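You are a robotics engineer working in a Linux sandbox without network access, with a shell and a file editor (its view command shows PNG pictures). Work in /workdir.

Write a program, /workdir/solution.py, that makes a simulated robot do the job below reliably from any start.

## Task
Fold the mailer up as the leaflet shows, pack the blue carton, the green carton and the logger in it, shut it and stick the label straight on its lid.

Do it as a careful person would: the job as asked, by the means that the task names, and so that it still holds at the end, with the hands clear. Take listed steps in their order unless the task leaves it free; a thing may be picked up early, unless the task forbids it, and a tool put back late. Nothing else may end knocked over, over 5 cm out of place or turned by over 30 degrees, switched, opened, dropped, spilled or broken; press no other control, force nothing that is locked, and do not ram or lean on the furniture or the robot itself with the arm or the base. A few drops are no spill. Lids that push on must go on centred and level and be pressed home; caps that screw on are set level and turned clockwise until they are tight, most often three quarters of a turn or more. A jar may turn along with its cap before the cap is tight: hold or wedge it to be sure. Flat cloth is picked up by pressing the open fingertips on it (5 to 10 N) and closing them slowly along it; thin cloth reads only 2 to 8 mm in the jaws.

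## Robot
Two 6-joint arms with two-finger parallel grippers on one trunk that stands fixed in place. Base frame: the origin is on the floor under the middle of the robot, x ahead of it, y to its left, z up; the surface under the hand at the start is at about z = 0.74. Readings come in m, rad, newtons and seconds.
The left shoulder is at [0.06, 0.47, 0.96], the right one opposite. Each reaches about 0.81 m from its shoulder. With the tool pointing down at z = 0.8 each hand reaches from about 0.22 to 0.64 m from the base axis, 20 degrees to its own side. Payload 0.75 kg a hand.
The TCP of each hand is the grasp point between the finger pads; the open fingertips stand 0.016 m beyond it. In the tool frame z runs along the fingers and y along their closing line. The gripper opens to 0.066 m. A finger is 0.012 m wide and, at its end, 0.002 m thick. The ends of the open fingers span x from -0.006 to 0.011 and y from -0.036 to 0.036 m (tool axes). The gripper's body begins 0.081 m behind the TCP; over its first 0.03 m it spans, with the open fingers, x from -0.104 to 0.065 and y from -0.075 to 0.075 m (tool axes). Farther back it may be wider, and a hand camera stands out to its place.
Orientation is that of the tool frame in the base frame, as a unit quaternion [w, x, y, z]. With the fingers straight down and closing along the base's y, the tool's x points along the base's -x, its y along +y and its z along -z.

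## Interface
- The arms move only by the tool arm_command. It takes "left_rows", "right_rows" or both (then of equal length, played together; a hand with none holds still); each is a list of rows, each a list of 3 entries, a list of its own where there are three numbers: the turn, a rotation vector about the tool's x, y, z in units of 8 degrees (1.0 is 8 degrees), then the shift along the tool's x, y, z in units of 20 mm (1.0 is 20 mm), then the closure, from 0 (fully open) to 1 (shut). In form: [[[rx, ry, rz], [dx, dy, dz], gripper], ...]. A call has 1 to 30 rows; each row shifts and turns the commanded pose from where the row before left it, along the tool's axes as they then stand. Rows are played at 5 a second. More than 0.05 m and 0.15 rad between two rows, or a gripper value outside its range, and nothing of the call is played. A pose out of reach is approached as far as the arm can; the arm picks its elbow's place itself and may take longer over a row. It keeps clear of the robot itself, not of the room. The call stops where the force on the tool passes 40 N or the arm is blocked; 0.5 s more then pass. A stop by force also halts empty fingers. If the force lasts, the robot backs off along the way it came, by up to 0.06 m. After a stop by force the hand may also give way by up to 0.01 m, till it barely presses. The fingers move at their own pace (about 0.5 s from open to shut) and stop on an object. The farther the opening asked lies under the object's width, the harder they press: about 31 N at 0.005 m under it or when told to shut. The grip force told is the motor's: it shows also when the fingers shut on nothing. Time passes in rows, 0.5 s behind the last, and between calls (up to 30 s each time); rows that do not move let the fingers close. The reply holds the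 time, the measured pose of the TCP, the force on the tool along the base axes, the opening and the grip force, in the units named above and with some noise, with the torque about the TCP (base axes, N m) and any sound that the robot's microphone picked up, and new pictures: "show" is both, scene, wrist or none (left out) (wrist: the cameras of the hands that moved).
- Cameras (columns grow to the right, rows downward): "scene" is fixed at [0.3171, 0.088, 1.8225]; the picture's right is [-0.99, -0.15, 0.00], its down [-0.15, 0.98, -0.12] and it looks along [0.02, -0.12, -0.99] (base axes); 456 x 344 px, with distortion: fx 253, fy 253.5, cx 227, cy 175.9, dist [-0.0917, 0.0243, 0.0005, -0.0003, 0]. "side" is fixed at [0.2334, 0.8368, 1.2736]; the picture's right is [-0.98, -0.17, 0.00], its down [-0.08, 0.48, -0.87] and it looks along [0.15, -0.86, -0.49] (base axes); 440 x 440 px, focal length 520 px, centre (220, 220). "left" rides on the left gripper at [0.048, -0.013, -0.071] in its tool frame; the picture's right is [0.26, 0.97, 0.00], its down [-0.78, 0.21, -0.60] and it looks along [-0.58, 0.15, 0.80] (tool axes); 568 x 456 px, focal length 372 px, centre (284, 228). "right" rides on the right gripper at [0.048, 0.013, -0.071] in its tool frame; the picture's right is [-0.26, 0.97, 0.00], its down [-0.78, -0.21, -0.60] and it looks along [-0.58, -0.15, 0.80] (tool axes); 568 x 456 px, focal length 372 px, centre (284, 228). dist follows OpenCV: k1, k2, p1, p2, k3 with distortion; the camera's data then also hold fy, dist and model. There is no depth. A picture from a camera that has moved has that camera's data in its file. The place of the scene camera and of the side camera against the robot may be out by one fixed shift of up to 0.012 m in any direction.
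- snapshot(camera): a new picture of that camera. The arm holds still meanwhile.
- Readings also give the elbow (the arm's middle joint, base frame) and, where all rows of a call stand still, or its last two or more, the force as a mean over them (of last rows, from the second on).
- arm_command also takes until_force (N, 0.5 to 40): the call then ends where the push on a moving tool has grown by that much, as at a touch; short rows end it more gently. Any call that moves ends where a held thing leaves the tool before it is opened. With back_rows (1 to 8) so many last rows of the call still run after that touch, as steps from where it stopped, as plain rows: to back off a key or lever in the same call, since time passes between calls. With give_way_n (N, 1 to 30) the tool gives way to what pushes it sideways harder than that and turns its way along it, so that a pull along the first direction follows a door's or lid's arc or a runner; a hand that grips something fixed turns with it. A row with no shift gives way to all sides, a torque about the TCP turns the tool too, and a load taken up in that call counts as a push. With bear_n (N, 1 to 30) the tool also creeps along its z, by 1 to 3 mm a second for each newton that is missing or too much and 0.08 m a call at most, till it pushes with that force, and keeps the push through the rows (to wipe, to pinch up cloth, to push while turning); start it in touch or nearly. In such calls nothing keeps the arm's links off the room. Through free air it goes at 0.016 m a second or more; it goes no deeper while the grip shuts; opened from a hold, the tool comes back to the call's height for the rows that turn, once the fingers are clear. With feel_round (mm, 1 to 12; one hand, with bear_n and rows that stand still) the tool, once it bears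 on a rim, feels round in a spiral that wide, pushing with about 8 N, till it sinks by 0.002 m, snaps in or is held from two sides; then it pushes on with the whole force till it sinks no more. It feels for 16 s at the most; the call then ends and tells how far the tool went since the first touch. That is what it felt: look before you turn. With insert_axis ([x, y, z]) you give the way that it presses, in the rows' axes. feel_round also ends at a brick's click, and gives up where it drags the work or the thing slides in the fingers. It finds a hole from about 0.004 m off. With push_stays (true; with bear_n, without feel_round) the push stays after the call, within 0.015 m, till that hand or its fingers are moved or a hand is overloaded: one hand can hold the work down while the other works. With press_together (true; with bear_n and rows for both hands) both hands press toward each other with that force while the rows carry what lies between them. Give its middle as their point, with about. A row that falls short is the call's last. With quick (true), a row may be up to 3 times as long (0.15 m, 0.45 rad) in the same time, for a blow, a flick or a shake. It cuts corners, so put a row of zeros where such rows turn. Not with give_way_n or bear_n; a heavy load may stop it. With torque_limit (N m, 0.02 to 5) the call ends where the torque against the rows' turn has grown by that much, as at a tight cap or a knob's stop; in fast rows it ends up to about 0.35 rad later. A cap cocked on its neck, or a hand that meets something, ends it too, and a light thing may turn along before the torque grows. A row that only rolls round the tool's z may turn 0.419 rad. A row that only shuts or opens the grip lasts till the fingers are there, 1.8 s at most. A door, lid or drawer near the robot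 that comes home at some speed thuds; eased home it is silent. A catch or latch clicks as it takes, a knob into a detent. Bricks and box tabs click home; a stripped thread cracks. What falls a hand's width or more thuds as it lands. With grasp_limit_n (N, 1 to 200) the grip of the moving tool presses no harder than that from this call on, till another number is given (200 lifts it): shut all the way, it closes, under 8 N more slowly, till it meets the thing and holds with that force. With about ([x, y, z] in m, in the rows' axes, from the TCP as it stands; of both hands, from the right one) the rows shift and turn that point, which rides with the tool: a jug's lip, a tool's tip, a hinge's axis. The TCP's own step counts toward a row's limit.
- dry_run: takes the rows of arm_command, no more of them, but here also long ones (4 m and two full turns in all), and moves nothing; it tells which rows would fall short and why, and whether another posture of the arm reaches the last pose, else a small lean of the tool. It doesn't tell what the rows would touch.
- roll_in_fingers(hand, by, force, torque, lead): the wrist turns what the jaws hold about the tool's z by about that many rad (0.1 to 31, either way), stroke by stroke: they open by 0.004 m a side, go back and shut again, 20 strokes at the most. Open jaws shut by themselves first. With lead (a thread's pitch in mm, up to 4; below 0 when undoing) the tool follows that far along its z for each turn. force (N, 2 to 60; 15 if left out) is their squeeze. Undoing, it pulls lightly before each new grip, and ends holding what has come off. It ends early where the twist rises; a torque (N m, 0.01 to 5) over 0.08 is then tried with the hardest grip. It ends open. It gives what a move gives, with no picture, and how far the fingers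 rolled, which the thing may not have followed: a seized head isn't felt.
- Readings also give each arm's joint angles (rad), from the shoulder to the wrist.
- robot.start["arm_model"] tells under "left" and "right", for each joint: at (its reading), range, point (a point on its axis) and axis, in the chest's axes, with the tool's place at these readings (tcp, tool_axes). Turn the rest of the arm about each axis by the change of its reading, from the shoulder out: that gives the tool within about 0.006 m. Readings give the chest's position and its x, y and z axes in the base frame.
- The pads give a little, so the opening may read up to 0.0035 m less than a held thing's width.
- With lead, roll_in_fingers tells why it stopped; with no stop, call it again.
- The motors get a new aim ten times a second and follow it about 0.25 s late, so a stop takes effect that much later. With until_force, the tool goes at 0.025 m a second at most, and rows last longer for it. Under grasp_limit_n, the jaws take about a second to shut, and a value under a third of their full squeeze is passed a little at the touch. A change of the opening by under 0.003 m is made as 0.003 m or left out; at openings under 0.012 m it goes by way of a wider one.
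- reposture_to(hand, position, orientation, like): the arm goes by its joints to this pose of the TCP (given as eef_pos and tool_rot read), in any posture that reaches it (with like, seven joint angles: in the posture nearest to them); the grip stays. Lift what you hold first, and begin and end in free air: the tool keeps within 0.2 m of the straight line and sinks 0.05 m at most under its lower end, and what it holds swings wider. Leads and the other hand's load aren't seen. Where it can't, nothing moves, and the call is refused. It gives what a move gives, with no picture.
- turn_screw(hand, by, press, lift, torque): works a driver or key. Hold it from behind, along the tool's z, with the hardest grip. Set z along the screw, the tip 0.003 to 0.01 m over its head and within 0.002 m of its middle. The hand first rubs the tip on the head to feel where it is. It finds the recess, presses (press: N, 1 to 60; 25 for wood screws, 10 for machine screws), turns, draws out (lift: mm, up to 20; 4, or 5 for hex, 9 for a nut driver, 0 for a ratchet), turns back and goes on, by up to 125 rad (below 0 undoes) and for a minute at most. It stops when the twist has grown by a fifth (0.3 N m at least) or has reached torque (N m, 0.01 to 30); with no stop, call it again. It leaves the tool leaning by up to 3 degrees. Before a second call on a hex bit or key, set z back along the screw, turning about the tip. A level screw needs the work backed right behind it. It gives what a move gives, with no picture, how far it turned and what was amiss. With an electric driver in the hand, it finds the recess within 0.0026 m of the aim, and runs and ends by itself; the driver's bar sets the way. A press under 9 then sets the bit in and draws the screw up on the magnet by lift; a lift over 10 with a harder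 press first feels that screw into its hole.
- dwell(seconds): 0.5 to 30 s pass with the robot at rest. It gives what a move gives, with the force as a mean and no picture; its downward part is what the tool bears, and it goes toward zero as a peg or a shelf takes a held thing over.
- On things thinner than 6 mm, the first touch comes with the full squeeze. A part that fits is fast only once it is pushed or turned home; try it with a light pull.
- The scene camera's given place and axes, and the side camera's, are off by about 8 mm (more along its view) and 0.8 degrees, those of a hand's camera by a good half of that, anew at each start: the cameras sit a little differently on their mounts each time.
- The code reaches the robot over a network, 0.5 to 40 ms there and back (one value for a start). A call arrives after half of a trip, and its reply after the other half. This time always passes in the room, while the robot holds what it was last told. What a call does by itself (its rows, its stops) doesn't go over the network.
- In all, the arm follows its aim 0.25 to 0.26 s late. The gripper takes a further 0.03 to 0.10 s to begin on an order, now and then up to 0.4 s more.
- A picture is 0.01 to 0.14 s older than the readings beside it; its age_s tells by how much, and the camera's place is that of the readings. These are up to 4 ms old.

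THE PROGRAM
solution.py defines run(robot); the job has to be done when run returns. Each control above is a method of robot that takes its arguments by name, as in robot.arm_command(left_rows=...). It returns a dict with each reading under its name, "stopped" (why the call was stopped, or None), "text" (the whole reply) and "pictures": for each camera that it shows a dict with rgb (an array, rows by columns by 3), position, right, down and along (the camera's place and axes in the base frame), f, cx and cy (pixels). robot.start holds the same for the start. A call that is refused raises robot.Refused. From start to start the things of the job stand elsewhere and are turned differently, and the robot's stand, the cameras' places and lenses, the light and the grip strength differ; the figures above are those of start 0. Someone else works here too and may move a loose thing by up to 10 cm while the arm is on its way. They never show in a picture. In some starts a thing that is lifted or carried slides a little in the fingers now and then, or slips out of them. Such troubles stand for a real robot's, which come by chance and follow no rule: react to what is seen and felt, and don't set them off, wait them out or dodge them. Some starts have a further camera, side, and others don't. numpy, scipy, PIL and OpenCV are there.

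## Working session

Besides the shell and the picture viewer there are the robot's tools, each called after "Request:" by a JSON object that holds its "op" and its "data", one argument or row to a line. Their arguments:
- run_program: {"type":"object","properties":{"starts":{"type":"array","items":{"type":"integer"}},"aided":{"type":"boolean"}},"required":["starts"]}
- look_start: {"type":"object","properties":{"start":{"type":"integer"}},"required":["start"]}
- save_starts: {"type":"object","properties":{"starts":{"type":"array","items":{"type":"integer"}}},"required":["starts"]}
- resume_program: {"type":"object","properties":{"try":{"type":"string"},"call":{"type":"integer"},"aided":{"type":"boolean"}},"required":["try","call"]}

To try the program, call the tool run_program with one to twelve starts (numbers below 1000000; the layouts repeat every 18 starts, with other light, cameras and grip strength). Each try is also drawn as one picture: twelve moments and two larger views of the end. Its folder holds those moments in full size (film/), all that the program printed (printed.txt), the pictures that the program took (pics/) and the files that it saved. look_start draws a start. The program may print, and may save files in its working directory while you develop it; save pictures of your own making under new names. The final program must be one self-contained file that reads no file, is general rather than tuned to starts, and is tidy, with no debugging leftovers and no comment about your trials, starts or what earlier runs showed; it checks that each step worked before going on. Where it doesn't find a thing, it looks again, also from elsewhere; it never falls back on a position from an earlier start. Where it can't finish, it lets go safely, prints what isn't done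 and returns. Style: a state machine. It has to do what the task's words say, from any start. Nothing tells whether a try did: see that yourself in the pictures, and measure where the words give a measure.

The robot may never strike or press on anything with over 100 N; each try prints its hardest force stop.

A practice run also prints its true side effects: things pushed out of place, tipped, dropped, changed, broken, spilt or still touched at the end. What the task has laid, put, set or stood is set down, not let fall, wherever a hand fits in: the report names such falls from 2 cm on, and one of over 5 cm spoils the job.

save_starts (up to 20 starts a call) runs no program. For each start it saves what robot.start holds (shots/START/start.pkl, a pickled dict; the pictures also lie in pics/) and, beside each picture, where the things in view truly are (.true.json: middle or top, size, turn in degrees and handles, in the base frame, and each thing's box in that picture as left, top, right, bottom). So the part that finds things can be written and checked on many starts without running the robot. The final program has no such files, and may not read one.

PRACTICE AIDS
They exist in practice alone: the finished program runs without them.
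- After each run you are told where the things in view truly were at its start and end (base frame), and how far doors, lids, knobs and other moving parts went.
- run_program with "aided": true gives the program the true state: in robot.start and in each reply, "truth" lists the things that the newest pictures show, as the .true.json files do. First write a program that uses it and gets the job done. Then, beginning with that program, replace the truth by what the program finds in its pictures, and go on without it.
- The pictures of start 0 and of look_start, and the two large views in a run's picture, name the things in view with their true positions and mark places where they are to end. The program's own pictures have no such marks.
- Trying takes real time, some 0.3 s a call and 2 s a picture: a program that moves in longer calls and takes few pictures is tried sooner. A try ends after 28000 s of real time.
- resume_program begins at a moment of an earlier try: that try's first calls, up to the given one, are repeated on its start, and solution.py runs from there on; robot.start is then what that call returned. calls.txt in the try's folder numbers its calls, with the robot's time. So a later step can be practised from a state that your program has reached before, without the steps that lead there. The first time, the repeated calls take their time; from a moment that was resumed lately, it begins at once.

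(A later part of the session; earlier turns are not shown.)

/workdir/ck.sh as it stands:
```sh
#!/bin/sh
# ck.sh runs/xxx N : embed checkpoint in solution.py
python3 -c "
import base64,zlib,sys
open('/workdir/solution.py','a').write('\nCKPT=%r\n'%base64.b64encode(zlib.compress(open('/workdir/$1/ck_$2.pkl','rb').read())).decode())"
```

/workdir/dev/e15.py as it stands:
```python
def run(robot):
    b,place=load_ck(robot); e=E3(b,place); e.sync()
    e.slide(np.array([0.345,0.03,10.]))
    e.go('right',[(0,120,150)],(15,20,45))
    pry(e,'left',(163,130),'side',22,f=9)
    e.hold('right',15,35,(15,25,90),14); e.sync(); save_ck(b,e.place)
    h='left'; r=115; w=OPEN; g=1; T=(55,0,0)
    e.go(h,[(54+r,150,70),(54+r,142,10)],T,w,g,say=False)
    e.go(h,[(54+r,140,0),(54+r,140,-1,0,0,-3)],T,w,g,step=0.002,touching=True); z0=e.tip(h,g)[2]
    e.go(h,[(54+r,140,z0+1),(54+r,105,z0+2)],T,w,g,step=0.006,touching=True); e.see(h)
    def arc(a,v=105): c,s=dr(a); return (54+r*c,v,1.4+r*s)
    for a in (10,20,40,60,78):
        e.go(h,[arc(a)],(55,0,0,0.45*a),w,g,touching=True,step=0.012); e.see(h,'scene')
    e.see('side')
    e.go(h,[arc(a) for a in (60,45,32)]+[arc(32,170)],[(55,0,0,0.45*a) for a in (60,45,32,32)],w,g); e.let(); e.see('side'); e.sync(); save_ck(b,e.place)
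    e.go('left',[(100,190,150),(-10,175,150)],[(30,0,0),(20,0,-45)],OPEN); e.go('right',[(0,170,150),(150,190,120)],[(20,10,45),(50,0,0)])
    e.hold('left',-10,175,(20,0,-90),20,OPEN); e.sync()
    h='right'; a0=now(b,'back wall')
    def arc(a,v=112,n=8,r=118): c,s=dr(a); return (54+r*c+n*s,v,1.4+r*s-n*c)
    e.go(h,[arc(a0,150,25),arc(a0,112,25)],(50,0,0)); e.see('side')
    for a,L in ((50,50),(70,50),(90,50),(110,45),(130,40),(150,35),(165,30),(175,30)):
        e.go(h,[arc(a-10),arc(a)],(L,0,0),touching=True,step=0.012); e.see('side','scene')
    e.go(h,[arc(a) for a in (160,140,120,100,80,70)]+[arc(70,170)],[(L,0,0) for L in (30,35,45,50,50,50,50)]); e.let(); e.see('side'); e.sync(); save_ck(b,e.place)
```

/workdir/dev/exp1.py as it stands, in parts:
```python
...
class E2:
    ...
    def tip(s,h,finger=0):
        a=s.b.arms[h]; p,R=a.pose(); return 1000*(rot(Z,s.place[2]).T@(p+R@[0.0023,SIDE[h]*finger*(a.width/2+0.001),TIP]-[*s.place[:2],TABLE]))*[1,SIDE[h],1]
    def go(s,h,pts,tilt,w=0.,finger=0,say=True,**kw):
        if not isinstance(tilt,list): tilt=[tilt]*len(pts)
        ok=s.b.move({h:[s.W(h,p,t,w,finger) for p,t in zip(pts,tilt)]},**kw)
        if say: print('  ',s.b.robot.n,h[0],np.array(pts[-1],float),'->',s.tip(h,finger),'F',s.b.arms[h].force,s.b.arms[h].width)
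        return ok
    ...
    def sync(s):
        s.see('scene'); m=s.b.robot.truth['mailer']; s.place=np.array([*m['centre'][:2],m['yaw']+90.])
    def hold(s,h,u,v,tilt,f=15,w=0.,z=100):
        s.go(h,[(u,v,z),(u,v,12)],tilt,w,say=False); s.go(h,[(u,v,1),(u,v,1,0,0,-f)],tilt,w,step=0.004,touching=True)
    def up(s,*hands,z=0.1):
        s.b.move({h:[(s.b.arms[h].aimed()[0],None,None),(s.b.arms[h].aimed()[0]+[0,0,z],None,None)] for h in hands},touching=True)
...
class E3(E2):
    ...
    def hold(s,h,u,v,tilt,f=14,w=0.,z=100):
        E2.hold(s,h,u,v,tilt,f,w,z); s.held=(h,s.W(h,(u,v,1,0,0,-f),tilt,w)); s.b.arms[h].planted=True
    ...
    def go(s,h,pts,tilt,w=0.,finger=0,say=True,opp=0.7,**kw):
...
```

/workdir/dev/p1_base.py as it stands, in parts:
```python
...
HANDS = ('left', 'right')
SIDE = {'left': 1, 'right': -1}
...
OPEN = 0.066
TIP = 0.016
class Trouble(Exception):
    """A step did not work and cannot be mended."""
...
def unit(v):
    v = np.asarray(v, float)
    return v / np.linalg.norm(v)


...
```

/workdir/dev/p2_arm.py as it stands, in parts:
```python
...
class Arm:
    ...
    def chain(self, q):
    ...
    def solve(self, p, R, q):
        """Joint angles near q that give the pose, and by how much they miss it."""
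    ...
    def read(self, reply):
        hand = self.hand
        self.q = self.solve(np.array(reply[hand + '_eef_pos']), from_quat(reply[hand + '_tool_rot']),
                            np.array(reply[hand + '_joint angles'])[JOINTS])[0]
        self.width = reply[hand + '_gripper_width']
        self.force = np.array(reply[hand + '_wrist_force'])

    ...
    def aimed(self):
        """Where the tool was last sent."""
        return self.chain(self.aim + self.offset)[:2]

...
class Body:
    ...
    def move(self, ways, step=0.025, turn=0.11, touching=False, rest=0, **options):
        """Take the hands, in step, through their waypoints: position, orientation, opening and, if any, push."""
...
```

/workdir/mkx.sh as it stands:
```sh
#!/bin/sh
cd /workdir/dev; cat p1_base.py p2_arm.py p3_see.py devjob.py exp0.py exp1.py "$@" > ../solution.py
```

Request:
{"op": "resume_program", "data": {
  "try": "runs/018_start17",
  "call": 30,
  "aided": true
}}

```text
start 17: the program crashed; ended at 65 s after 12 calls; force stops 0; side effects: wj mailer lid is still touched; wj mailer left dust is still touched; picture: runs/026_start17/film.png
truly, at the start (base frame, m): mailer middle [0.34, 0.048, 0.741], turned -90.0 degrees; blue carton middle [0.439, 0.474, 0.763], turned -26.0 degrees; mailer inside top [0.344, 0.048, 0.743], turned -90.0 degrees; green carton middle [0.406, 0.407, 0.758], turned -26.0 degrees; logger middle [0.374, 0.342, 0.757], turned -26.0 degrees; label middle [0.359, -0.316, 0.815], turned -83.0 degrees; mailer front wall middle [0.258, 0.048, 0.741], turned to -0.0 degrees (shut 90.0, open 0.0); mailer right front ear middle [0.26, -0.068, 0.741], turned to -0.0 degrees (shut 90.0, open 0.0); mailer right outer wall middle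 [0.34, -0.075, 0.741], turned to -0.0 degrees (shut 90.0, open 0.0); mailer right wall top middle [0.34, -0.106, 0.741], turned to 0.0 degrees (shut 90.0, open 0.0); mailer back wall middle [0.421, 0.049, 0.741], turned to -0.0 degrees (shut 90.0, open 0.0); mailer right inner wall middle [0.34, -0.136, 0.741], turned to 0.0 degrees (shut 90.0, open 0.0); mailer right back ear middle [0.42, -0.067, 0.741], turned to 0.0 degrees (shut 90.0, open 0.0); mailer left front ear middle [0.259, 0.164, 0.741], turned to -0.0 degrees (shut 90.0, open 0.0); mailer left outer wall middle [0.339, 0.172, 0.741], turned to -0.0 degrees (shut 90.0, open 0.0); mailer left wall top middle [0.339, 0.203, 0.741], turned to 0.0 degrees (shut 90.0, open 0.0)
truly, at the end (base frame, m): mailer middle [0.361, 0.028, 0.742], turned -85.0 degrees; blue carton middle [0.439, 0.474, 0.763], turned -26.0 degrees; mailer inside top [0.365, 0.028, 0.743], turned -85.0 degrees; green carton middle [0.406, 0.407, 0.758], turned -26.0 degrees; logger middle [0.374, 0.342, 0.757], turned -26.0 degrees; label middle [0.359, -0.316, 0.815], turned -83.0 degrees; mailer left lid wing middle [0.513, 0.147, 0.742], turned to 0.6 degrees (shut 90.0, open 0.0); mailer left back ear middle [0.43, 0.151, 0.742], turned to 0.2 degrees (shut 90.0, open 0.0); mailer lid middle [0.522, 0.043, 0.741], turned to 0.0 degrees (shut 90.0, open 0.0); mailer tuck flap middle [0.598, 0.05, 0.742], turned to 0.1 degrees (shut 90.0, open 0.0); mailer back wall middle [0.443, 0.035, 0.741], turned to -0.0 degrees (shut 90.0, open 0.0); mailer right outer wall middle [0.373, -0.095, 0.742], turned to 0.2 degrees (shut 90.0, open 0.0); mailer left outer wall middle [0.35, 0.151, 0.742], turned to 0.0 degrees (shut 90.0, open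 0.0); mailer right wall top middle [0.376, -0.126, 0.742], turned to -0.0 degrees (shut 90.0, open 0.0); mailer left wall top middle [0.347, 0.182, 0.742], turned to -0.0 degrees (shut 90.0, open 0.0); mailer right inner wall middle [0.378, -0.156, 0.742], turned to -0.0 degrees (shut 90.0, open 0.0)
truly, parts that move: mailer front wall turns from 90 (shut) to 0 (open) degrees: -0 at the start, -0 to 0.1 on the way, 0.1 at the end; mailer right front ear turns from 90 (shut) to 0 (open) degrees: -0 at the start, -0 to -0 on the way, -0 at the end; mailer right outer wall turns from 90 (shut) to 0 (open) degrees: -0 at the start, -0 to 0.2 on the way, 0.2 at the end; mailer right wall top turns from 90 (shut) to 0 (open) degrees: 0 at the start, 0 to 0 on the way, -0 at the end; mailer back wall turns from 90 (shut) to 0 (open) degrees: -0 at the start, -0 to -0 on the way, -0 at the end; mailer right inner wall turns from 90 (shut) to 0 (open) degrees: 0 at the start, 0 to 0 on the way, -0 at the end; mailer right back ear turns from 90 (shut) to 0 (open) degrees: 0 at the start, 0 to 0 on the way, 0 at the end; mailer left front ear turns from 90 (shut) to 0 (open) degrees: -0 at the start, -0 to -0 on the way, 0 at the end
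[31]   | [0.369, 0.025, 0.742] -1.0 tilt 0
[(array([51.5, 82.4, -0.6]), array([ 6.7, -5. , -1.3])), (array([58.7, 90.2,  2.4]), array([ -5.5, -10.8,  13. ]))]
[36]   | [0.361, 0.027, 0.741] 5.0 tilt 0
   37 r [  0. 120. 150.] -> [  0.5 119.2 151. ] F [ 6.2  7.9 -1. ] w0.0
   39 down in [162.4  68.    0.3] out [162.4 135.5  -2.4] F [ 3.8 -2.8 23.4] M0.55 w65.5 0.0
   40 2.4 in [162.5  68.    0.3] out [162.5 135.5  -2.4] F [ 3.6 -2.4 25. ] M0.54 w65.5 0.1
   41 2.1 in [162.4  67.9   0.2] out [162.2 135.9  -2.2] F [-1.   1.2 22.7] M-0.53 w66.0 0.1
   42 shut in [161.9  68.6   0.3] out [161.4 130.6  -2. ] F [-8.   6.4 21.8] M-0.85 w60.1 6.3
Traceback (most recent call last):
  File "solution.py", line 715, in run
    pry(e,'left',(163,130),'side',22,f=9)
    ~~~^^^^^^^^^^^^^^^^^^^^^^^^^^^^^^^^^^
  File "solution.py", line 708, in pry
    b.move({h:[W(L-t,2,down,w-0.007*(1-dr(t)[0]),0.048) for t in A]},touching=True,turn=0.04); say(A); e.see(h)
    ~~~~~~^^^^^^^^^^^^^^^^^^^^^^^^^^^^^^^^^^^^^^^^^^^^^^^^^^^^^^^^^^^^^^^^^^^^^^^^^^^^^^^^^^^
  File "solution.py", line 269, in move
    plans = {hand: self.arms[hand].rows(poses[hand] + poses[hand][-1:] * rest) for hand in ways}
                   ~~~~~~~~~~~~~~~~~~~~^^^^^^^^^^^^^^^^^^^^^^^^^^^^^^^^^^^^^^^
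  File "solution.py", line 223, in rows
    raise Trouble(f'the {self.hand} hand cannot reach {np.round(p, 3)}')
<run_path>.Trouble: the left hand cannot reach [0.5 0.1 0.8]
```

```bash
cd /workdir; d=$(ls -d runs/* | tail -1); head -36 $d/printed.txt | cut -c1-150
```

```text
[31]   | [0.369, 0.025, 0.742] -1.0 tilt 0
[(array([51.5, 82.4, -0.6]), array([ 6.7, -5. , -1.3])), (array([58.7, 90.2,  2.4]), array([ -5.5, -10.8,  13. ]))]
[36]   | [0.361, 0.027, 0.741] 5.0 tilt 0
   37 r [  0. 120. 150.] -> [  0.5 119.2 151. ] F [ 6.2  7.9 -1. ] w0.0
   39 down in [162.4  68.    0.3] out [162.4 135.5  -2.4] F [ 3.8 -2.8 23.4] M0.55 w65.5 0.0
   40 2.4 in [162.5  68.    0.3] out [162.5 135.5  -2.4] F [ 3.6 -2.4 25. ] M0.54 w65.5 0.1
   41 2.1 in [162.4  67.9   0.2] out [162.2 135.9  -2.2] F [-1.   1.2 22.7] M-0.53 w66.0 0.1
   42 shut in [161.9  68.6   0.3] out [161.4 130.6  -2. ] F [-8.   6.4 21.8] M-0.85 w60.1 6.3
Traceback (most recent call last):
  File "solution.py", line 715, in run
    pry(e,'left',(163,130),'side',22,f=9)
    ~~~^^^^^^^^^^^^^^^^^^^^^^^^^^^^^^^^^^
  File "solution.py", line 708, in pry
    b.move({h:[W(L-t,2,down,w-0.007*(1-dr(t)[0]),0.048) for t in A]},touching=True,turn=0.04); say(A); e.see(h)
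    ~~~~~~^^^^^^^^^^^^^^^^^^^^^^^^^^^^^^^^^^^^^^^^^^^^^^^^^^^^^^^^^^^^^^^^^^^^^^^^^^^^^^^^^^^
  File "solution.py", line 269, in move
    plans = {hand: self.arms[hand].rows(poses[hand] + poses[hand][-1:] * rest) for hand in ways}
                   ~~~~~~~~~~~~~~~~~~~~^^^^^^^^^^^^^^^^^^^^^^^^^^^^^^^^^^^^^^^
  File "solution.py", line 223, in rows
    raise Trouble(f'the {self.hand} hand cannot reach {np.round(p, 3)}')
<run_path>.Trouble: the left hand cannot reach [0.5 0.1 0.8]
```

```bash
cd /workdir; cat >> dev/exp1.py <<'EOF'

def slide(s,goal,f=11,mu=0.35,spot=(50,80),tilt=(20,10,0)):
    def P(h,t): return s.W(h,(*spot,1),(0,0,0),place=s.place+(goal-s.place)*t)[0]-Z*TIP
    def W(h,z,f,t,drag=0):
        R=s.W(h,(0,0,0),tilt,place=goal)[1]
        return P(h,t)+Z*(z-1)/1000-R[:,2]*TIP,R,0.0,-f*Z+drag*f*unit(P(h,t+0.01)-P(h,t))
    s.b.move({h:[W(h,100,0,0),W(h,12,0,0)] for h in HANDS})
    s.b.move({h:[W(h,1,0,0),W(h,1,f,0)] for h in HANDS},step=0.004,touching=True)
    s.b.move({h:[W(h,1,f,t,mu) for t in np.linspace(0.1,1,10)] for h in HANDS},step=0.006,touching=True,rest=2)
    s.place=goal; print([ (s.tip(h),s.b.arms[h].force) for h in HANDS]); s.up(*HANDS,z=0.08); s.sync()
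E3.slide=slide
def travel(e,ways,z=1.0):
    """joint space at height"""
    b=e.b; out={}
    for h,W in ways.items():
        a=b.arms[h]; p0,R0=a.aimed(); 
        q0=a.solve(p0*[1,1,0]+Z*max(z,p0[2]),R0,a.aim+a.offset)[0]
        best=None
        for roll in (-2,-0.7,0.7,2):
            q1,miss=a.solve(W[0]*[1,1,0]+Z*max(z,W[0][2]),W[1],np.r_[SIDE[h]*0+a.at[0]*0+q0[0],0.0,1.2,0,1.0,roll])
            if miss<1e-3 and q1[4]>0.05 and (best is None or np.abs(q1[3:]).sum()<np.abs(best[3:]).sum()): best=q1
        if best is None: raise Trouble('no posture')
        out[h]=[(*a.chain(q0+(best-q0)*t)[:2],W[2]) for t in np.linspace(0,1,9)]+[W]
    return b.move(out,step=0.04,turn=0.14)
E3.travel=travel
EOF
python3 - <<'EOF'
s=open('/workdir/dev/e15.py').read()
s=s.replace("""    e.go('right',[(0,120,150)],(15,20,45))
""","""    e.travel({'right':e.W('right',(15,90,150),(15,25,90))})
""")
s=s.replace("""    e.go('left',[(100,190,150),(-10,175,150)],[(30,0,0),(20,0,-45)],OPEN); e.go('right',[(0,170,150),(150,190,120)],[(20,10,45),(50,0,0)])
    e.hold('left',-10,175,(20,0,-90),20,OPEN); e.sync()""","""    e.travel({'left':e.W('left',(-10,197,100),(25,0,90),OPEN),'right':e.W('right',(150,190,120),(50,0,0))})
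    e.hold('left',-10,197,(25,0,90),20,OPEN); e.sync()""")
open('/workdir/dev/e15.py','w').write(s)
EOF
./mkx.sh e15.py; ./ck.sh runs/018_start17 30
```

```text
(no output)
```

Request:
{"op": "resume_program", "data": {
  "try": "runs/018_start17",
  "call": 30,
  "aided": true
}}

```text
start 17: the program crashed; ended at 68 s after 11 calls; force stops 0; side effects: wj mailer lid is still touched; wj mailer left dust is still touched; picture: runs/027_start17/film.png
truly, at the start (base frame, m): mailer middle [0.34, 0.048, 0.741], turned -90.0 degrees; blue carton middle [0.439, 0.474, 0.763], turned -26.0 degrees; mailer inside top [0.344, 0.048, 0.743], turned -90.0 degrees; green carton middle [0.406, 0.407, 0.758], turned -26.0 degrees; logger middle [0.374, 0.342, 0.757], turned -26.0 degrees; label middle [0.359, -0.316, 0.815], turned -83.0 degrees; mailer front wall middle [0.258, 0.048, 0.741], turned to -0.0 degrees (shut 90.0, open 0.0); mailer right front ear middle [0.26, -0.068, 0.741], turned to -0.0 degrees (shut 90.0, open 0.0); mailer right outer wall middle [0.34, -0.075, 0.741], turned to -0.0 degrees (shut 90.0, open 0.0); mailer right wall top middle [0.34, -0.106, 0.741], turned to 0.0 degrees (shut 90.0, open 0.0); mailer back wall middle [0.421, 0.049, 0.741], turned to -0.0 degrees (shut 90.0, open 0.0); mailer right inner wall middle [0.34, -0.136, 0.741], turned to 0.0 degrees (shut 90.0, open 0.0); mailer right back ear middle [0.42, -0.067, 0.741], turned to 0.0 degrees (shut 90.0, open 0.0); mailer left front ear middle [0.259, 0.164, 0.741], turned to -0.0 degrees (shut 90.0, open 0.0); mailer left outer wall middle [0.339, 0.172, 0.741], turned to -0.0 degrees (shut 90.0, open 0.0); mailer left wall top middle [0.339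, 0.203, 0.741], turned to 0.0 degrees (shut 90.0, open 0.0)
truly, at the end (base frame, m): mailer middle [0.352, 0.03, 0.742], turned -82.0 degrees; blue carton middle [0.439, 0.474, 0.763], turned -26.0 degrees; mailer inside top [0.355, 0.03, 0.743], turned -82.0 degrees; green carton middle [0.406, 0.407, 0.758], turned -26.0 degrees; logger middle [0.374, 0.342, 0.757], turned -26.0 degrees; label middle [0.359, -0.316, 0.815], turned -83.0 degrees; mailer left lid wing middle [0.497, 0.156, 0.741], turned to 0.2 degrees (shut 90.0, open 0.0); mailer left back ear middle [0.414, 0.156, 0.742], turned to 0.2 degrees (shut 90.0, open 0.0); mailer lid middle [0.511, 0.053, 0.741], turned to 0.0 degrees (shut 90.0, open 0.0); mailer tuck flap middle [0.587, 0.064, 0.742], turned to 0.1 degrees (shut 90.0, open 0.0); mailer back wall middle [0.432, 0.041, 0.741], turned to -0.0 degrees (shut 90.0, open 0.0); mailer right outer wall middle [0.369, -0.093, 0.742], turned to 0.2 degrees (shut 90.0, open 0.0); mailer left outer wall middle [0.334, 0.152, 0.742], turned to 0.1 degrees (shut 90.0, open 0.0); mailer left wall top middle [0.329, 0.182, 0.742], turned to -0.0 degrees (shut 90.0, open 0.0); mailer right wall top middle [0.374, -0.123, 0.742], turned to -0.0 degrees (shut 90.0, open 0.0); mailer right back ear middle [0.448, -0.074, 0.742], turned to 0.0 degrees (shut 90.0, open 0.0)
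truly, parts that move: mailer front wall turns from 90 (shut) to 0 (open) degrees: -0 at the start, -0 to -0 on the way, -0 at the end; mailer right front ear turns from 90 (shut) to 0 (open) degrees: -0 at the start, -0 to -0 on the way, -0 at the end; mailer right outer wall turns from 90 (shut) to 0 (open) degrees: -0 at the start, -0 to 0.2 on the way, 0.2 at the end; mailer right wall top turns from 90 (shut) to 0 (open) degrees: 0 at the start, 0 to 0 on the way, -0 at the end; mailer back wall turns from 90 (shut) to 0 (open) degrees: -0 at the start, -0 to -0 on the way, -0 at the end; mailer right inner wall turns from 90 (shut) to 0 (open) degrees: 0 at the start, 0 to 0 on the way, -0 at the end; mailer right back ear turns from 90 (shut) to 0 (open) degrees: 0 at the start, 0 to 0 on the way, 0 at the end; mailer left front ear turns from 90 (shut) to 0 (open) degrees: -0 at the start, -0 to -0 on the way, 0 at the end
[31]   | [0.369, 0.025, 0.742] -1.0 tilt 0
[(array([48.8, 84.7,  1.4]), array([ 7.6, -3.7,  7.2])), (array([54.5, 84.9,  2.5]), array([ -3.3, -11.4,  18.4]))]
[36]   | [0.351, 0.029, 0.742] 8.0 tilt 0
   39 down in [163.   69.8   0.4] out [162.7 137.8  -2.3] F [ 6.1 -3.3 25.2] M0.57 w66.0 0.1
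   40 2.4 in [163.   69.8   0.3] out [162.5 137.8  -2.2] F [-7.8  6.2 23.6] M-0.69 w66.0 0.2
   41 shut in [162.6  70.9   0.3] out [162.1 130.3  -2. ] F [ 6.3 -4.1 22.6] M-0.51 w57.4 10.0
Traceback (most recent call last):
  File "solution.py", line 740, in run
    pry(e,'left',(163,130),'side',22,f=9)
    ~~~^^^^^^^^^^^^^^^^^^^^^^^^^^^^^^^^^^
  File "solution.py", line 708, in pry
    b.move({h:[W(L-t,2,down,w-0.007*(1-dr(t)[0]),0.048) for t in A]},touching=True,turn=0.04); say(A); e.see(h)
    ~~~~~~^^^^^^^^^^^^^^^^^^^^^^^^^^^^^^^^^^^^^^^^^^^^^^^^^^^^^^^^^^^^^^^^^^^^^^^^^^^^^^^^^^^
  File "solution.py", line 269, in move
    plans = {hand: self.arms[hand].rows(poses[hand] + poses[hand][-1:] * rest) for hand in ways}
                   ~~~~~~~~~~~~~~~~~~~~^^^^^^^^^^^^^^^^^^^^^^^^^^^^^^^^^^^^^^^
  File "solution.py", line 223, in rows
    raise Trouble(f'the {self.hand} hand cannot reach {np.round(p, 3)}')
<run_path>.Trouble: the left hand cannot reach [0.5 0.1 0.8]
```

```bash
cd /workdir; d=$(ls -d runs/* | tail -1); head -36 $d/printed.txt | cut -c1-150
```

```text
[31]   | [0.369, 0.025, 0.742] -1.0 tilt 0
[(array([48.8, 84.7,  1.4]), array([ 7.6, -3.7,  7.2])), (array([54.5, 84.9,  2.5]), array([ -3.3, -11.4,  18.4]))]
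[36]   | [0.351, 0.029, 0.742] 8.0 tilt 0
   39 down in [163.   69.8   0.4] out [162.7 137.8  -2.3] F [ 6.1 -3.3 25.2] M0.57 w66.0 0.1
   40 2.4 in [163.   69.8   0.3] out [162.5 137.8  -2.2] F [-7.8  6.2 23.6] M-0.69 w66.0 0.2
   41 shut in [162.6  70.9   0.3] out [162.1 130.3  -2. ] F [ 6.3 -4.1 22.6] M-0.51 w57.4 10.0
Traceback (most recent call last):
  File "solution.py", line 740, in run
    pry(e,'left',(163,130),'side',22,f=9)
    ~~~^^^^^^^^^^^^^^^^^^^^^^^^^^^^^^^^^^
  File "solution.py", line 708, in pry
    b.move({h:[W(L-t,2,down,w-0.007*(1-dr(t)[0]),0.048) for t in A]},touching=True,turn=0.04); say(A); e.see(h)
    ~~~~~~^^^^^^^^^^^^^^^^^^^^^^^^^^^^^^^^^^^^^^^^^^^^^^^^^^^^^^^^^^^^^^^^^^^^^^^^^^^^^^^^^^^
  File "solution.py", line 269, in move
    plans = {hand: self.arms[hand].rows(poses[hand] + poses[hand][-1:] * rest) for hand in ways}
                   ~~~~~~~~~~~~~~~~~~~~^^^^^^^^^^^^^^^^^^^^^^^^^^^^^^^^^^^^^^^
  File "solution.py", line 223, in rows
    raise Trouble(f'the {self.hand} hand cannot reach {np.round(p, 3)}')
<run_path>.Trouble: the left hand cannot reach [0.5 0.1 0.8]
```

```bash
cd /workdir && ls -la . dev && cat dev/p1_base.py dev/p2_arm.py
```

```text
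.:
total 92
drwxr-xr-x  8 agent agent  4096 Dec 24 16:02 .
drwxr-xr-x 22 root  root   4096 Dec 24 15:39 ..
-rwxr-xr-x  1 agent agent   238 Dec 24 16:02 ck.sh
drwxr-xr-x  2 agent agent  4096 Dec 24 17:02 dev
-rwxr-xr-x  1 agent agent    53 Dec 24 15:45 mk.sh
-rwxr-xr-x  1 agent agent   110 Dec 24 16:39 mkx.sh
drwxr-xr-x  2 agent agent  4096 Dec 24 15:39 pics
drwxr-xr-x 31 agent agent  4096 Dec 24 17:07 runs
drwxr-xr-x 20 agent agent  4096 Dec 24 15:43 shots
-rw-r--r--  1 agent agent 44662 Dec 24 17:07 solution.py
drwxr-xr-x  3 agent agent  4096 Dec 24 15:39 start0
drwxr-xr-x  2 agent agent  4096 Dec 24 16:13 v

dev:
total 232
drwxr-xr-x 2 agent agent  4096 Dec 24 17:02 .
drwxr-xr-x 8 agent agent  4096 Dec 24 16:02 ..
-rw-r--r-- 1 agent agent  1728 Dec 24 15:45 base.py
-rw-r--r-- 1 agent agent  1572 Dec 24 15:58 cal.py
-rw-r--r-- 1 agent agent   732 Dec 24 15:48 cam.py
-rw-r--r-- 1 agent agent  3613 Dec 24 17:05 chk.py
-rw-r--r-- 1 agent agent  1913 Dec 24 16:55 devjob.py
-rw-r--r-- 1 agent agent  1069 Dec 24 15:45 e1.py
-rw-r--r-- 1 agent agent   721 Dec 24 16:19 e10.py
-rw-r--r-- 1 agent agent   795 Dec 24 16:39 e11.py
-rw-r--r-- 1 agent agent   947 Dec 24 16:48 e12.py
-rw-r--r-- 1 agent agent  1253 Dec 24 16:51 e13.py
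-rw-r--r-- 1 agent agent  1700 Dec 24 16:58 e14.py
-rw-r--r-- 1 agent agent  1604 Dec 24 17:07 e15.py
-rw-r--r-- 1 agent agent   972 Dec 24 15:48 e2.py
-rw-r--r-- 1 agent agent   951 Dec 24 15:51 e3.py
-rw-r--r-- 1 agent agent   969 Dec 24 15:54 e4.py
-rw-r--r-- 1 agent agent  2070 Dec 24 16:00 e5.py
-rw-r--r-- 1 agent agent   690 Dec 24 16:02 e6.py
-rw-r--r-- 1 agent agent  1130 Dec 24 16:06 e7.py
-rw-r--r-- 1 agent agent  1297 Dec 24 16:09 e8.py
-rw-r--r-- 1 agent agent  1478 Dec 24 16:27 e9.py
-rw-r--r-- 1 agent agent  2773 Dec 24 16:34 exp0.py
-rw-r--r-- 1 agent agent  6452 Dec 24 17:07 exp1.py
-rw-r--r-- 1 agent agent  4307 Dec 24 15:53 fit.py
-rw-r--r-- 1 agent agent  2314 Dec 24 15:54 model.py
-rw-r--r-- 1 agent agent   877 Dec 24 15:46 mont.py
-rw-r--r-- 1 agent agent  2750 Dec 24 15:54 mot.py
-rw-r--r-- 1 agent agent  4422 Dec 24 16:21 p1_base.py
-rw-r--r-- 1 agent agent  8772 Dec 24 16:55 p2_arm.py
-rw-r--r-- 1 agent agent 13869 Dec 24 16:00 p3_see.py
-rw-r--r-- 1 agent agent   559 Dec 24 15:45 t1.py
-rw-r--r-- 1 agent agent  1505 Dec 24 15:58 t10.py
-rw-r--r-- 1 agent agent   450 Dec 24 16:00 t11.py
-rw-r--r-- 1 agent agent  1783 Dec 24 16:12 t12.py
-rw-r--r-- 1 agent agent   335 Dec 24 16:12 t13.py
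-rw-r--r-- 1 agent agent  1265 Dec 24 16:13 t14.py
-rw-r--r-- 1 agent agent  1144 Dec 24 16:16 t15.py
-rw-r--r-- 1 agent agent   676 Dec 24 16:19 t16.py
-rw-r--r-- 1 agent agent   652 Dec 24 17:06 t17.py
-rw-r--r-- 1 agent agent   752 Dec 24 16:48 t18.py
-rw-r--r-- 1 agent agent   759 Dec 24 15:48 t2.py
-rw-r--r-- 1 agent agent   633 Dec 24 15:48 t3.py
-rw-r--r-- 1 agent agent  1343 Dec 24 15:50 t4.py
-rw-r--r-- 1 agent agent  1374 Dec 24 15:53 t5.py
-rw-r--r-- 1 agent agent  1560 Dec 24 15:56 t6.py
-rw-r--r-- 1 agent agent   815 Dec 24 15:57 t7.py
-rw-r--r-- 1 agent agent  2510 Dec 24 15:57 t8.py
-rw-r--r-- 1 agent agent  1832 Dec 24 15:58 t9.py
-rw-r--r-- 1 agent agent   641 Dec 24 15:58 util.py
import cv2
import numpy as np
from scipy.optimize import least_squares
from scipy.spatial.transform import Rotation

HANDS = ('left', 'right')
SIDE = {'left': 1, 'right': -1}
OTHER = {'left': 'right', 'right': 'left'}
X, Y, Z = np.eye(3)
DOWN = np.diag([-1.0, 1.0, -1.0])
TABLE = 0.74
CARD = 0.0028
OPEN = 0.066
TIP = 0.016


class Trouble(Exception):
    """A step did not work and cannot be mended."""


# ---------------------------------------------------------------- geometry

def unit(v):
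    v = np.asarray(v, float)
    return v / np.linalg.norm(v)


def from_rotvec(v):
    return cv2.Rodrigues(np.asarray(v, float))[0]


def to_rotvec(R):
    return Rotation.from_matrix(R).as_rotvec()


def from_quat(q):
    return Rotation.from_quat([q[1], q[2], q[3], q[0]]).as_matrix()


def rot(axis, degrees):
    return from_rotvec(unit(axis) * np.radians(degrees))


def frame(z, y):
    """Tool orientation with the fingers along z and the closing line as near to y as it can be."""
    z = unit(z)
    y = unit(np.asarray(y, float) - z * np.dot(y, z))
    return np.column_stack([np.cross(y, z), y, z])


def wrap(degrees, period=360.0):
    return (degrees + period / 2) % period - period / 2


def mm(*values):
    return np.array(values, float) / 1000


# ---------------------------------------------------------------- the blank

def make_blank():
    """Each panel's parent, a point and the axis of its crease, and its outline on the flat blank.

    The mailer's frame has u toward the lid, v to the left and its origin under the middle of the floor.
    """
    def mirrored(half):
        return half + [(u, -v) for u, v in reversed(half)]

    panels = {
        'floor': (None, (0, 0), (0, 1), mirrored([(-54, 95.8), (54, 95.8)])),
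        'front': ('floor', (-54, 0), (0, 1),
                  mirrored([(-54, 92.4), (-108.8, 92.4), (-108.8, 12), (-101, 8.5), (-98, 3)])),
        'back': ('floor', (54, 0), (0, -1), mirrored([(54, 92.4), (108.9, 92.4)])),
        'lid': ('back', (108.9, 0), (0, -1), mirrored([(108.9, 84.4), (214.3, 84.4)])),
        'tuck': ('lid', (214.3, 0), (0, -1),
                 mirrored([(214.3, 80), (240, 80), (249, 78), (256, 73), (261, 66), (263, 58)]))}
    ear = [(56.8, 92.4), (56.8, 138), (61, 142), (91, 142), (105.3, 118), (107, 92.4)]
    wing = [(112, 84.4), (114, 93), (121, 104), (137, 119), (156.5, 130), (191, 130), (207, 84.4)]
    inner = [(51, 157.4), (48.5, 210.6), (38, 210.6), (36.5, 213.4), (20, 213.4), (18.5, 210.6)]
    for side, s in SIDE.items():
        for name, parent, v, outline in (
                ('back ear', 'back', 92.4, ear),
                ('front ear', 'front', 92.4, [(-u, v) for u, v in ear]),
                ('wing', 'lid', 84.4, wing),
                ('outer', 'floor', 95.8, [(-55, 95.8), (55, 95.8), (55, 150.8), (-55, 150.8)]),
                ('top', side + ' outer', 150.8, [(-51, 150.8), (51, 150.8), (51, 157.4), (-51, 157.4)]),
                ('inner', side + ' top', 157.4, inner + [(-u, v) for u, v in reversed(inner)])):
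            panels[side + ' ' + name] = (parent, (0, s * v), (s, 0), [(u, s * v) for u, v in outline])
    half = CARD * 500
    return {name: (parent, mm(*point, half), np.array([*axis, 0.0]), np.array([mm(u, v, half) for u, v in outline]))
            for name, (parent, point, axis, outline) in panels.items()}


BLANK = make_blank()


def panel_poses(angles):
    """Turn and shift that take each panel from the flat blank to its place, for crease angles in degrees."""
    poses = {'floor': (np.eye(3), np.zeros(3))}
    for name, (parent, point, axis, _) in BLANK.items():
        if parent:
            R, t = poses[parent]
            fold = from_rotvec(axis * np.radians(angles.get(name, 0.0)))
            poses[name] = (R @ fold, t + R @ (point - fold @ point))
    return poses


def outline_samples(outline, step=0.005):
    """Points along an outline, and its counter-clockwise direction at each."""
    ahead = np.roll(outline, -1, 0)
    sense = np.sign(np.cross(outline, ahead)[:, 2].sum())
    points, directions = [], []
    for a, b in zip(outline, ahead):
        count = max(1, round(np.linalg.norm(b - a) / step))
        points += [a + (b - a) * (i + 0.5) / count for i in range(count)]
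        directions += [unit(b - a) * sense] * count
    return np.array(points), np.array(directions)


SAMPLES = {name: outline_samples(panel[3]) for name, panel in BLANK.items()}


# ---------------------------------------------------------------- the arms

JOINTS = [0, 1, 3, 4, 5, 6]
FRICTION = mm(2.2, 1.5, 7.2, 1.8, 2.8, 1.8)     # rad by which a joint trails its command
LOADED = mm(0.0, 1.65, 0.0, 0.0, 0.0, 0.0)      # more of that for each N m of the arm's weight
SAG = mm(0.0, 2.2, 2.0, 4.0, 2.5, 1.0)          # rad by which a joint yields to each N m of that weight
STIFFNESS = np.array([80.0, 250, 200, 70, 60, 12])     # N m for each rad
NO_PUSH = np.zeros(3)


class Arm:
    """Kinematics of one arm, its calibration, and an estimate of the command that it holds."""

    def __init__(self, start, hand):
        model, chest = start['arm_model'][hand], np.array(start['chest position'])
        self.hand = hand
        self.at = np.array(model['at'])[JOINTS]
        self.range = np.array(model['range'])[JOINTS]
        self.points = np.array(model['point'])[JOINTS] + chest
        self.axes = np.array([unit(model['axis'][i]) for i in JOINTS])
        self.tcp = np.array(model['tcp']) + chest
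        self.tool = Rotation.from_matrix(np.array(model['tool_axes']).T).as_matrix()
        self.offset = np.zeros(6)
        along = unit([-0.578, SIDE[hand] * 0.153, 0.8016])
        right = unit(np.cross(along, Z))
        self.mount = (np.column_stack([right, np.cross(along, right), along]), mm(48, -SIDE[hand] * 12.7, -72))
        self.read(start)
        self.restart()
        self.opening = self.width

    def chain(self, q):
        R, t, points, axes = np.eye(3), np.zeros(3), [], []
        for point, axis, angle in zip(self.points, self.axes, q - self.at):
            points.append(R @ point + t)
            axes.append(R @ axis)
            turn = from_rotvec(axis * angle)
            t = t + R @ (point - turn @ point)
            R = R @ turn
        return R @ self.tcp + t, R @ self.tool, np.array(points), np.array(axes)

    def solve(self, p, R, q):
        """Joint angles near q that give the pose, and by how much they miss it."""
        for _ in range(60):
            p0, R0, points, axes = self.chain(q)
            error = np.r_[p - p0, 0.2 * to_rotvec(R @ R0.T)]
            if np.linalg.norm(error) < 2e-5:
                break
            J = np.vstack([np.cross(axes, p0 - points).T, 0.2 * axes.T])
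            step = J.T @ np.linalg.solve(J @ J.T + 1e-5 * np.eye(6), error)
            q = np.clip(q + step * min(1.0, 0.3 / np.abs(step).max()), self.range[:, 0], self.range[:, 1])
        return q, np.linalg.norm(error)

    def softness(self, q):
        """How far each joint sags, and how far it trails."""
        p, R, points, axes = self.chain(q)
        weights = ((1, 7.8, (points[1] + 2 * points[2]) / 3), (2, 7.4, (points[2] + points[4]) / 2),
                   (5, 8.8, 0.6 * points[4] + 0.4 * p - 0.01 * R[:, 0]))
        load = sum(w * np.cross(axes, c - points)[:, 2] * (np.arange(6) <= last) for last, w, c in weights)
        return SAG * load, FRICTION + LOADED * np.abs(load)

    def restart(self):
        """After a stop, the command lies where the arm is."""
        self.aim, self.wound, self.command = self.q, self.q, self.q + self.softness(self.q)[0]
        self.lean, self.push, self.trust, self.planted = np.zeros(6), NO_PUSH, 0, False

    def read(self, reply):
        hand = self.hand
        self.q = self.solve(np.array(reply[hand + '_eef_pos']), from_quat(reply[hand + '_tool_rot']),
                            np.array(reply[hand + '_joint angles'])[JOINTS])[0]
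        self.width = reply[hand + '_gripper_width']
        self.force = np.array(reply[hand + '_wrist_force'])

    def pose(self):
        """Where the tool truly is."""
        return self.chain(self.q + self.offset)[:2]

    def aimed(self):
        """Where the tool was last sent."""
        return self.chain(self.aim + self.offset)[:2]

    def camera(self):
        p, R = self.pose()
        return R @ self.mount[0], p + R @ self.mount[1]

    def settle(self, before):
        """After a move through free air, the joints' friction tells where the command must lie."""
        sag, friction = self.softness(self.q)
        self.trust += 1
        lag = self.command - sag - self.q
        sliding = (np.abs(self.q - before) > 0.002) & (np.abs(self.lean) > 0.9)
        lag += max(0.3, 1 / self.trust) * (np.where(sliding, self.lean * friction, np.clip(lag, -friction, friction)) - lag)
        self.command = self.q + sag + lag

    def rows(self, poses):
        """Rows that take the true tool through the poses, led ahead by the joints' friction, sag and push."""
        q, wound, lean, rows, plan = self.aim, self.wound, self.lean, [], []
        p0, R0 = self.chain(self.command)[:2]
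        for p, R, opening, push in poses:
            q, miss = self.solve(p, R, q + self.offset)
            if miss > 0.002:
                raise Trouble(f'the {self.hand} hand cannot reach {np.round(p, 3)}')
            points, axes = self.chain(q)[2:]
            q = q - self.offset
            goal = q + np.cross(axes, p + TIP * R[:, 2] - points) @ push / STIFFNESS
            wound, lean = goal, lean if self.planted else np.clip(lean + (goal - wound) / 0.0008, -1, 1)
            sag, friction = self.softness(q)
            command = wound + lean * friction + sag
            p1, R1 = self.chain(command)[:2]
            rows.append([(to_rotvec(R0.T @ R1) / np.radians(8)).tolist(), (R0.T @ (p1 - p0) / 0.02).tolist(),
                         float(np.clip(1 - opening / OPEN, 0, 1))])
            plan.append((q, wound, command, lean, push))
            p0, R0 = p1, R1
        return rows, plan


class Body:
    """Both arms and the cameras."""

    def __init__(self, robot):
        self.robot = robot
        self.arms = {hand: Arm(robot.start, hand) for hand in HANDS}
        self.fixed = {name: camera_pose(picture) for name, picture in robot.start['pictures'].items()
                      if name not in HANDS}
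        self.reply = robot.start

    def take(self, reply):
        self.reply = reply
        for arm in self.arms.values():
            arm.read(reply)

    def move(self, ways, step=0.025, turn=0.11, touching=False, rest=0, **options):
        """Take the hands, in step, through their waypoints: position, orientation, opening and, if any, push."""
        poses = {hand: [] for hand in ways}
        now = {hand: (*self.arms[hand].aimed(), self.arms[hand].opening, self.arms[hand].push) for hand in ways}
        for k in range(max(len(way) for way in ways.values())):
            goal = {hand: [a if b is None else b for a, b in zip(now[hand], (*way[min(k, len(way) - 1)], NO_PUSH))]
                    for hand, way in ways.items()}
            turns = {hand: to_rotvec(goal[hand][1] @ now[hand][1].T) for hand in ways}
            count = max(1, *(int(np.ceil(max(np.linalg.norm(goal[hand][0] - now[hand][0]) / step,
                                             np.linalg.norm(goal[hand][3] - now[hand][3]) / 4,
                                             np.linalg.norm(turns[hand]) / turn) - 0.1)) for hand in ways))
            for hand in ways:
                (p0, R0, w0, f0), (p1, _, w1, f1) = now[hand], goal[hand]
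                poses[hand] += [(p0 + (p1 - p0) * t, from_rotvec(turns[hand] * t) @ R0, w0 + (w1 - w0) * t, f0 + (f1 - f0) * t)
                                for t in np.arange(1, count + 1) / count]
            now = goal
        plans = {hand: self.arms[hand].rows(poses[hand] + poses[hand][-1:] * rest) for hand in ways}
        total = len(next(iter(plans.values()))[0])
        for first in range(0, total, 30):
            last = min(first + 30, total)
            before = {hand: self.arms[hand].q for hand in ways}
            self.take(self.robot.arm_command(**{hand + '_rows': plans[hand][0][first:last] for hand in ways},
                                             show='none', **options))
            cut = self.reply['stopped'] or 'out of reach' in self.reply['text']
            for hand in ways:
                arm = self.arms[hand]
                arm.aim, arm.wound, arm.command, arm.lean, arm.push = plans[hand][1][last - 1]
                arm.opening = now[hand][2]
                if cut:
                    arm.restart()
                elif not touching and not arm.push.any() and last == total:
                    arm.settle(before[hand])
            if cut:
                return False
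        return True

    def look(self, name):
        """A new picture, with the camera's calibrated pose."""
        picture = prepare(self.robot.snapshot(camera=name)['pictures'][name])
        picture['name'] = name
        if name in HANDS:
            picture['q'] = self.arms[name].q
        picture['pose'] = self.arms[name].camera() if name in HANDS else self.fixed[name]
        return picture
```

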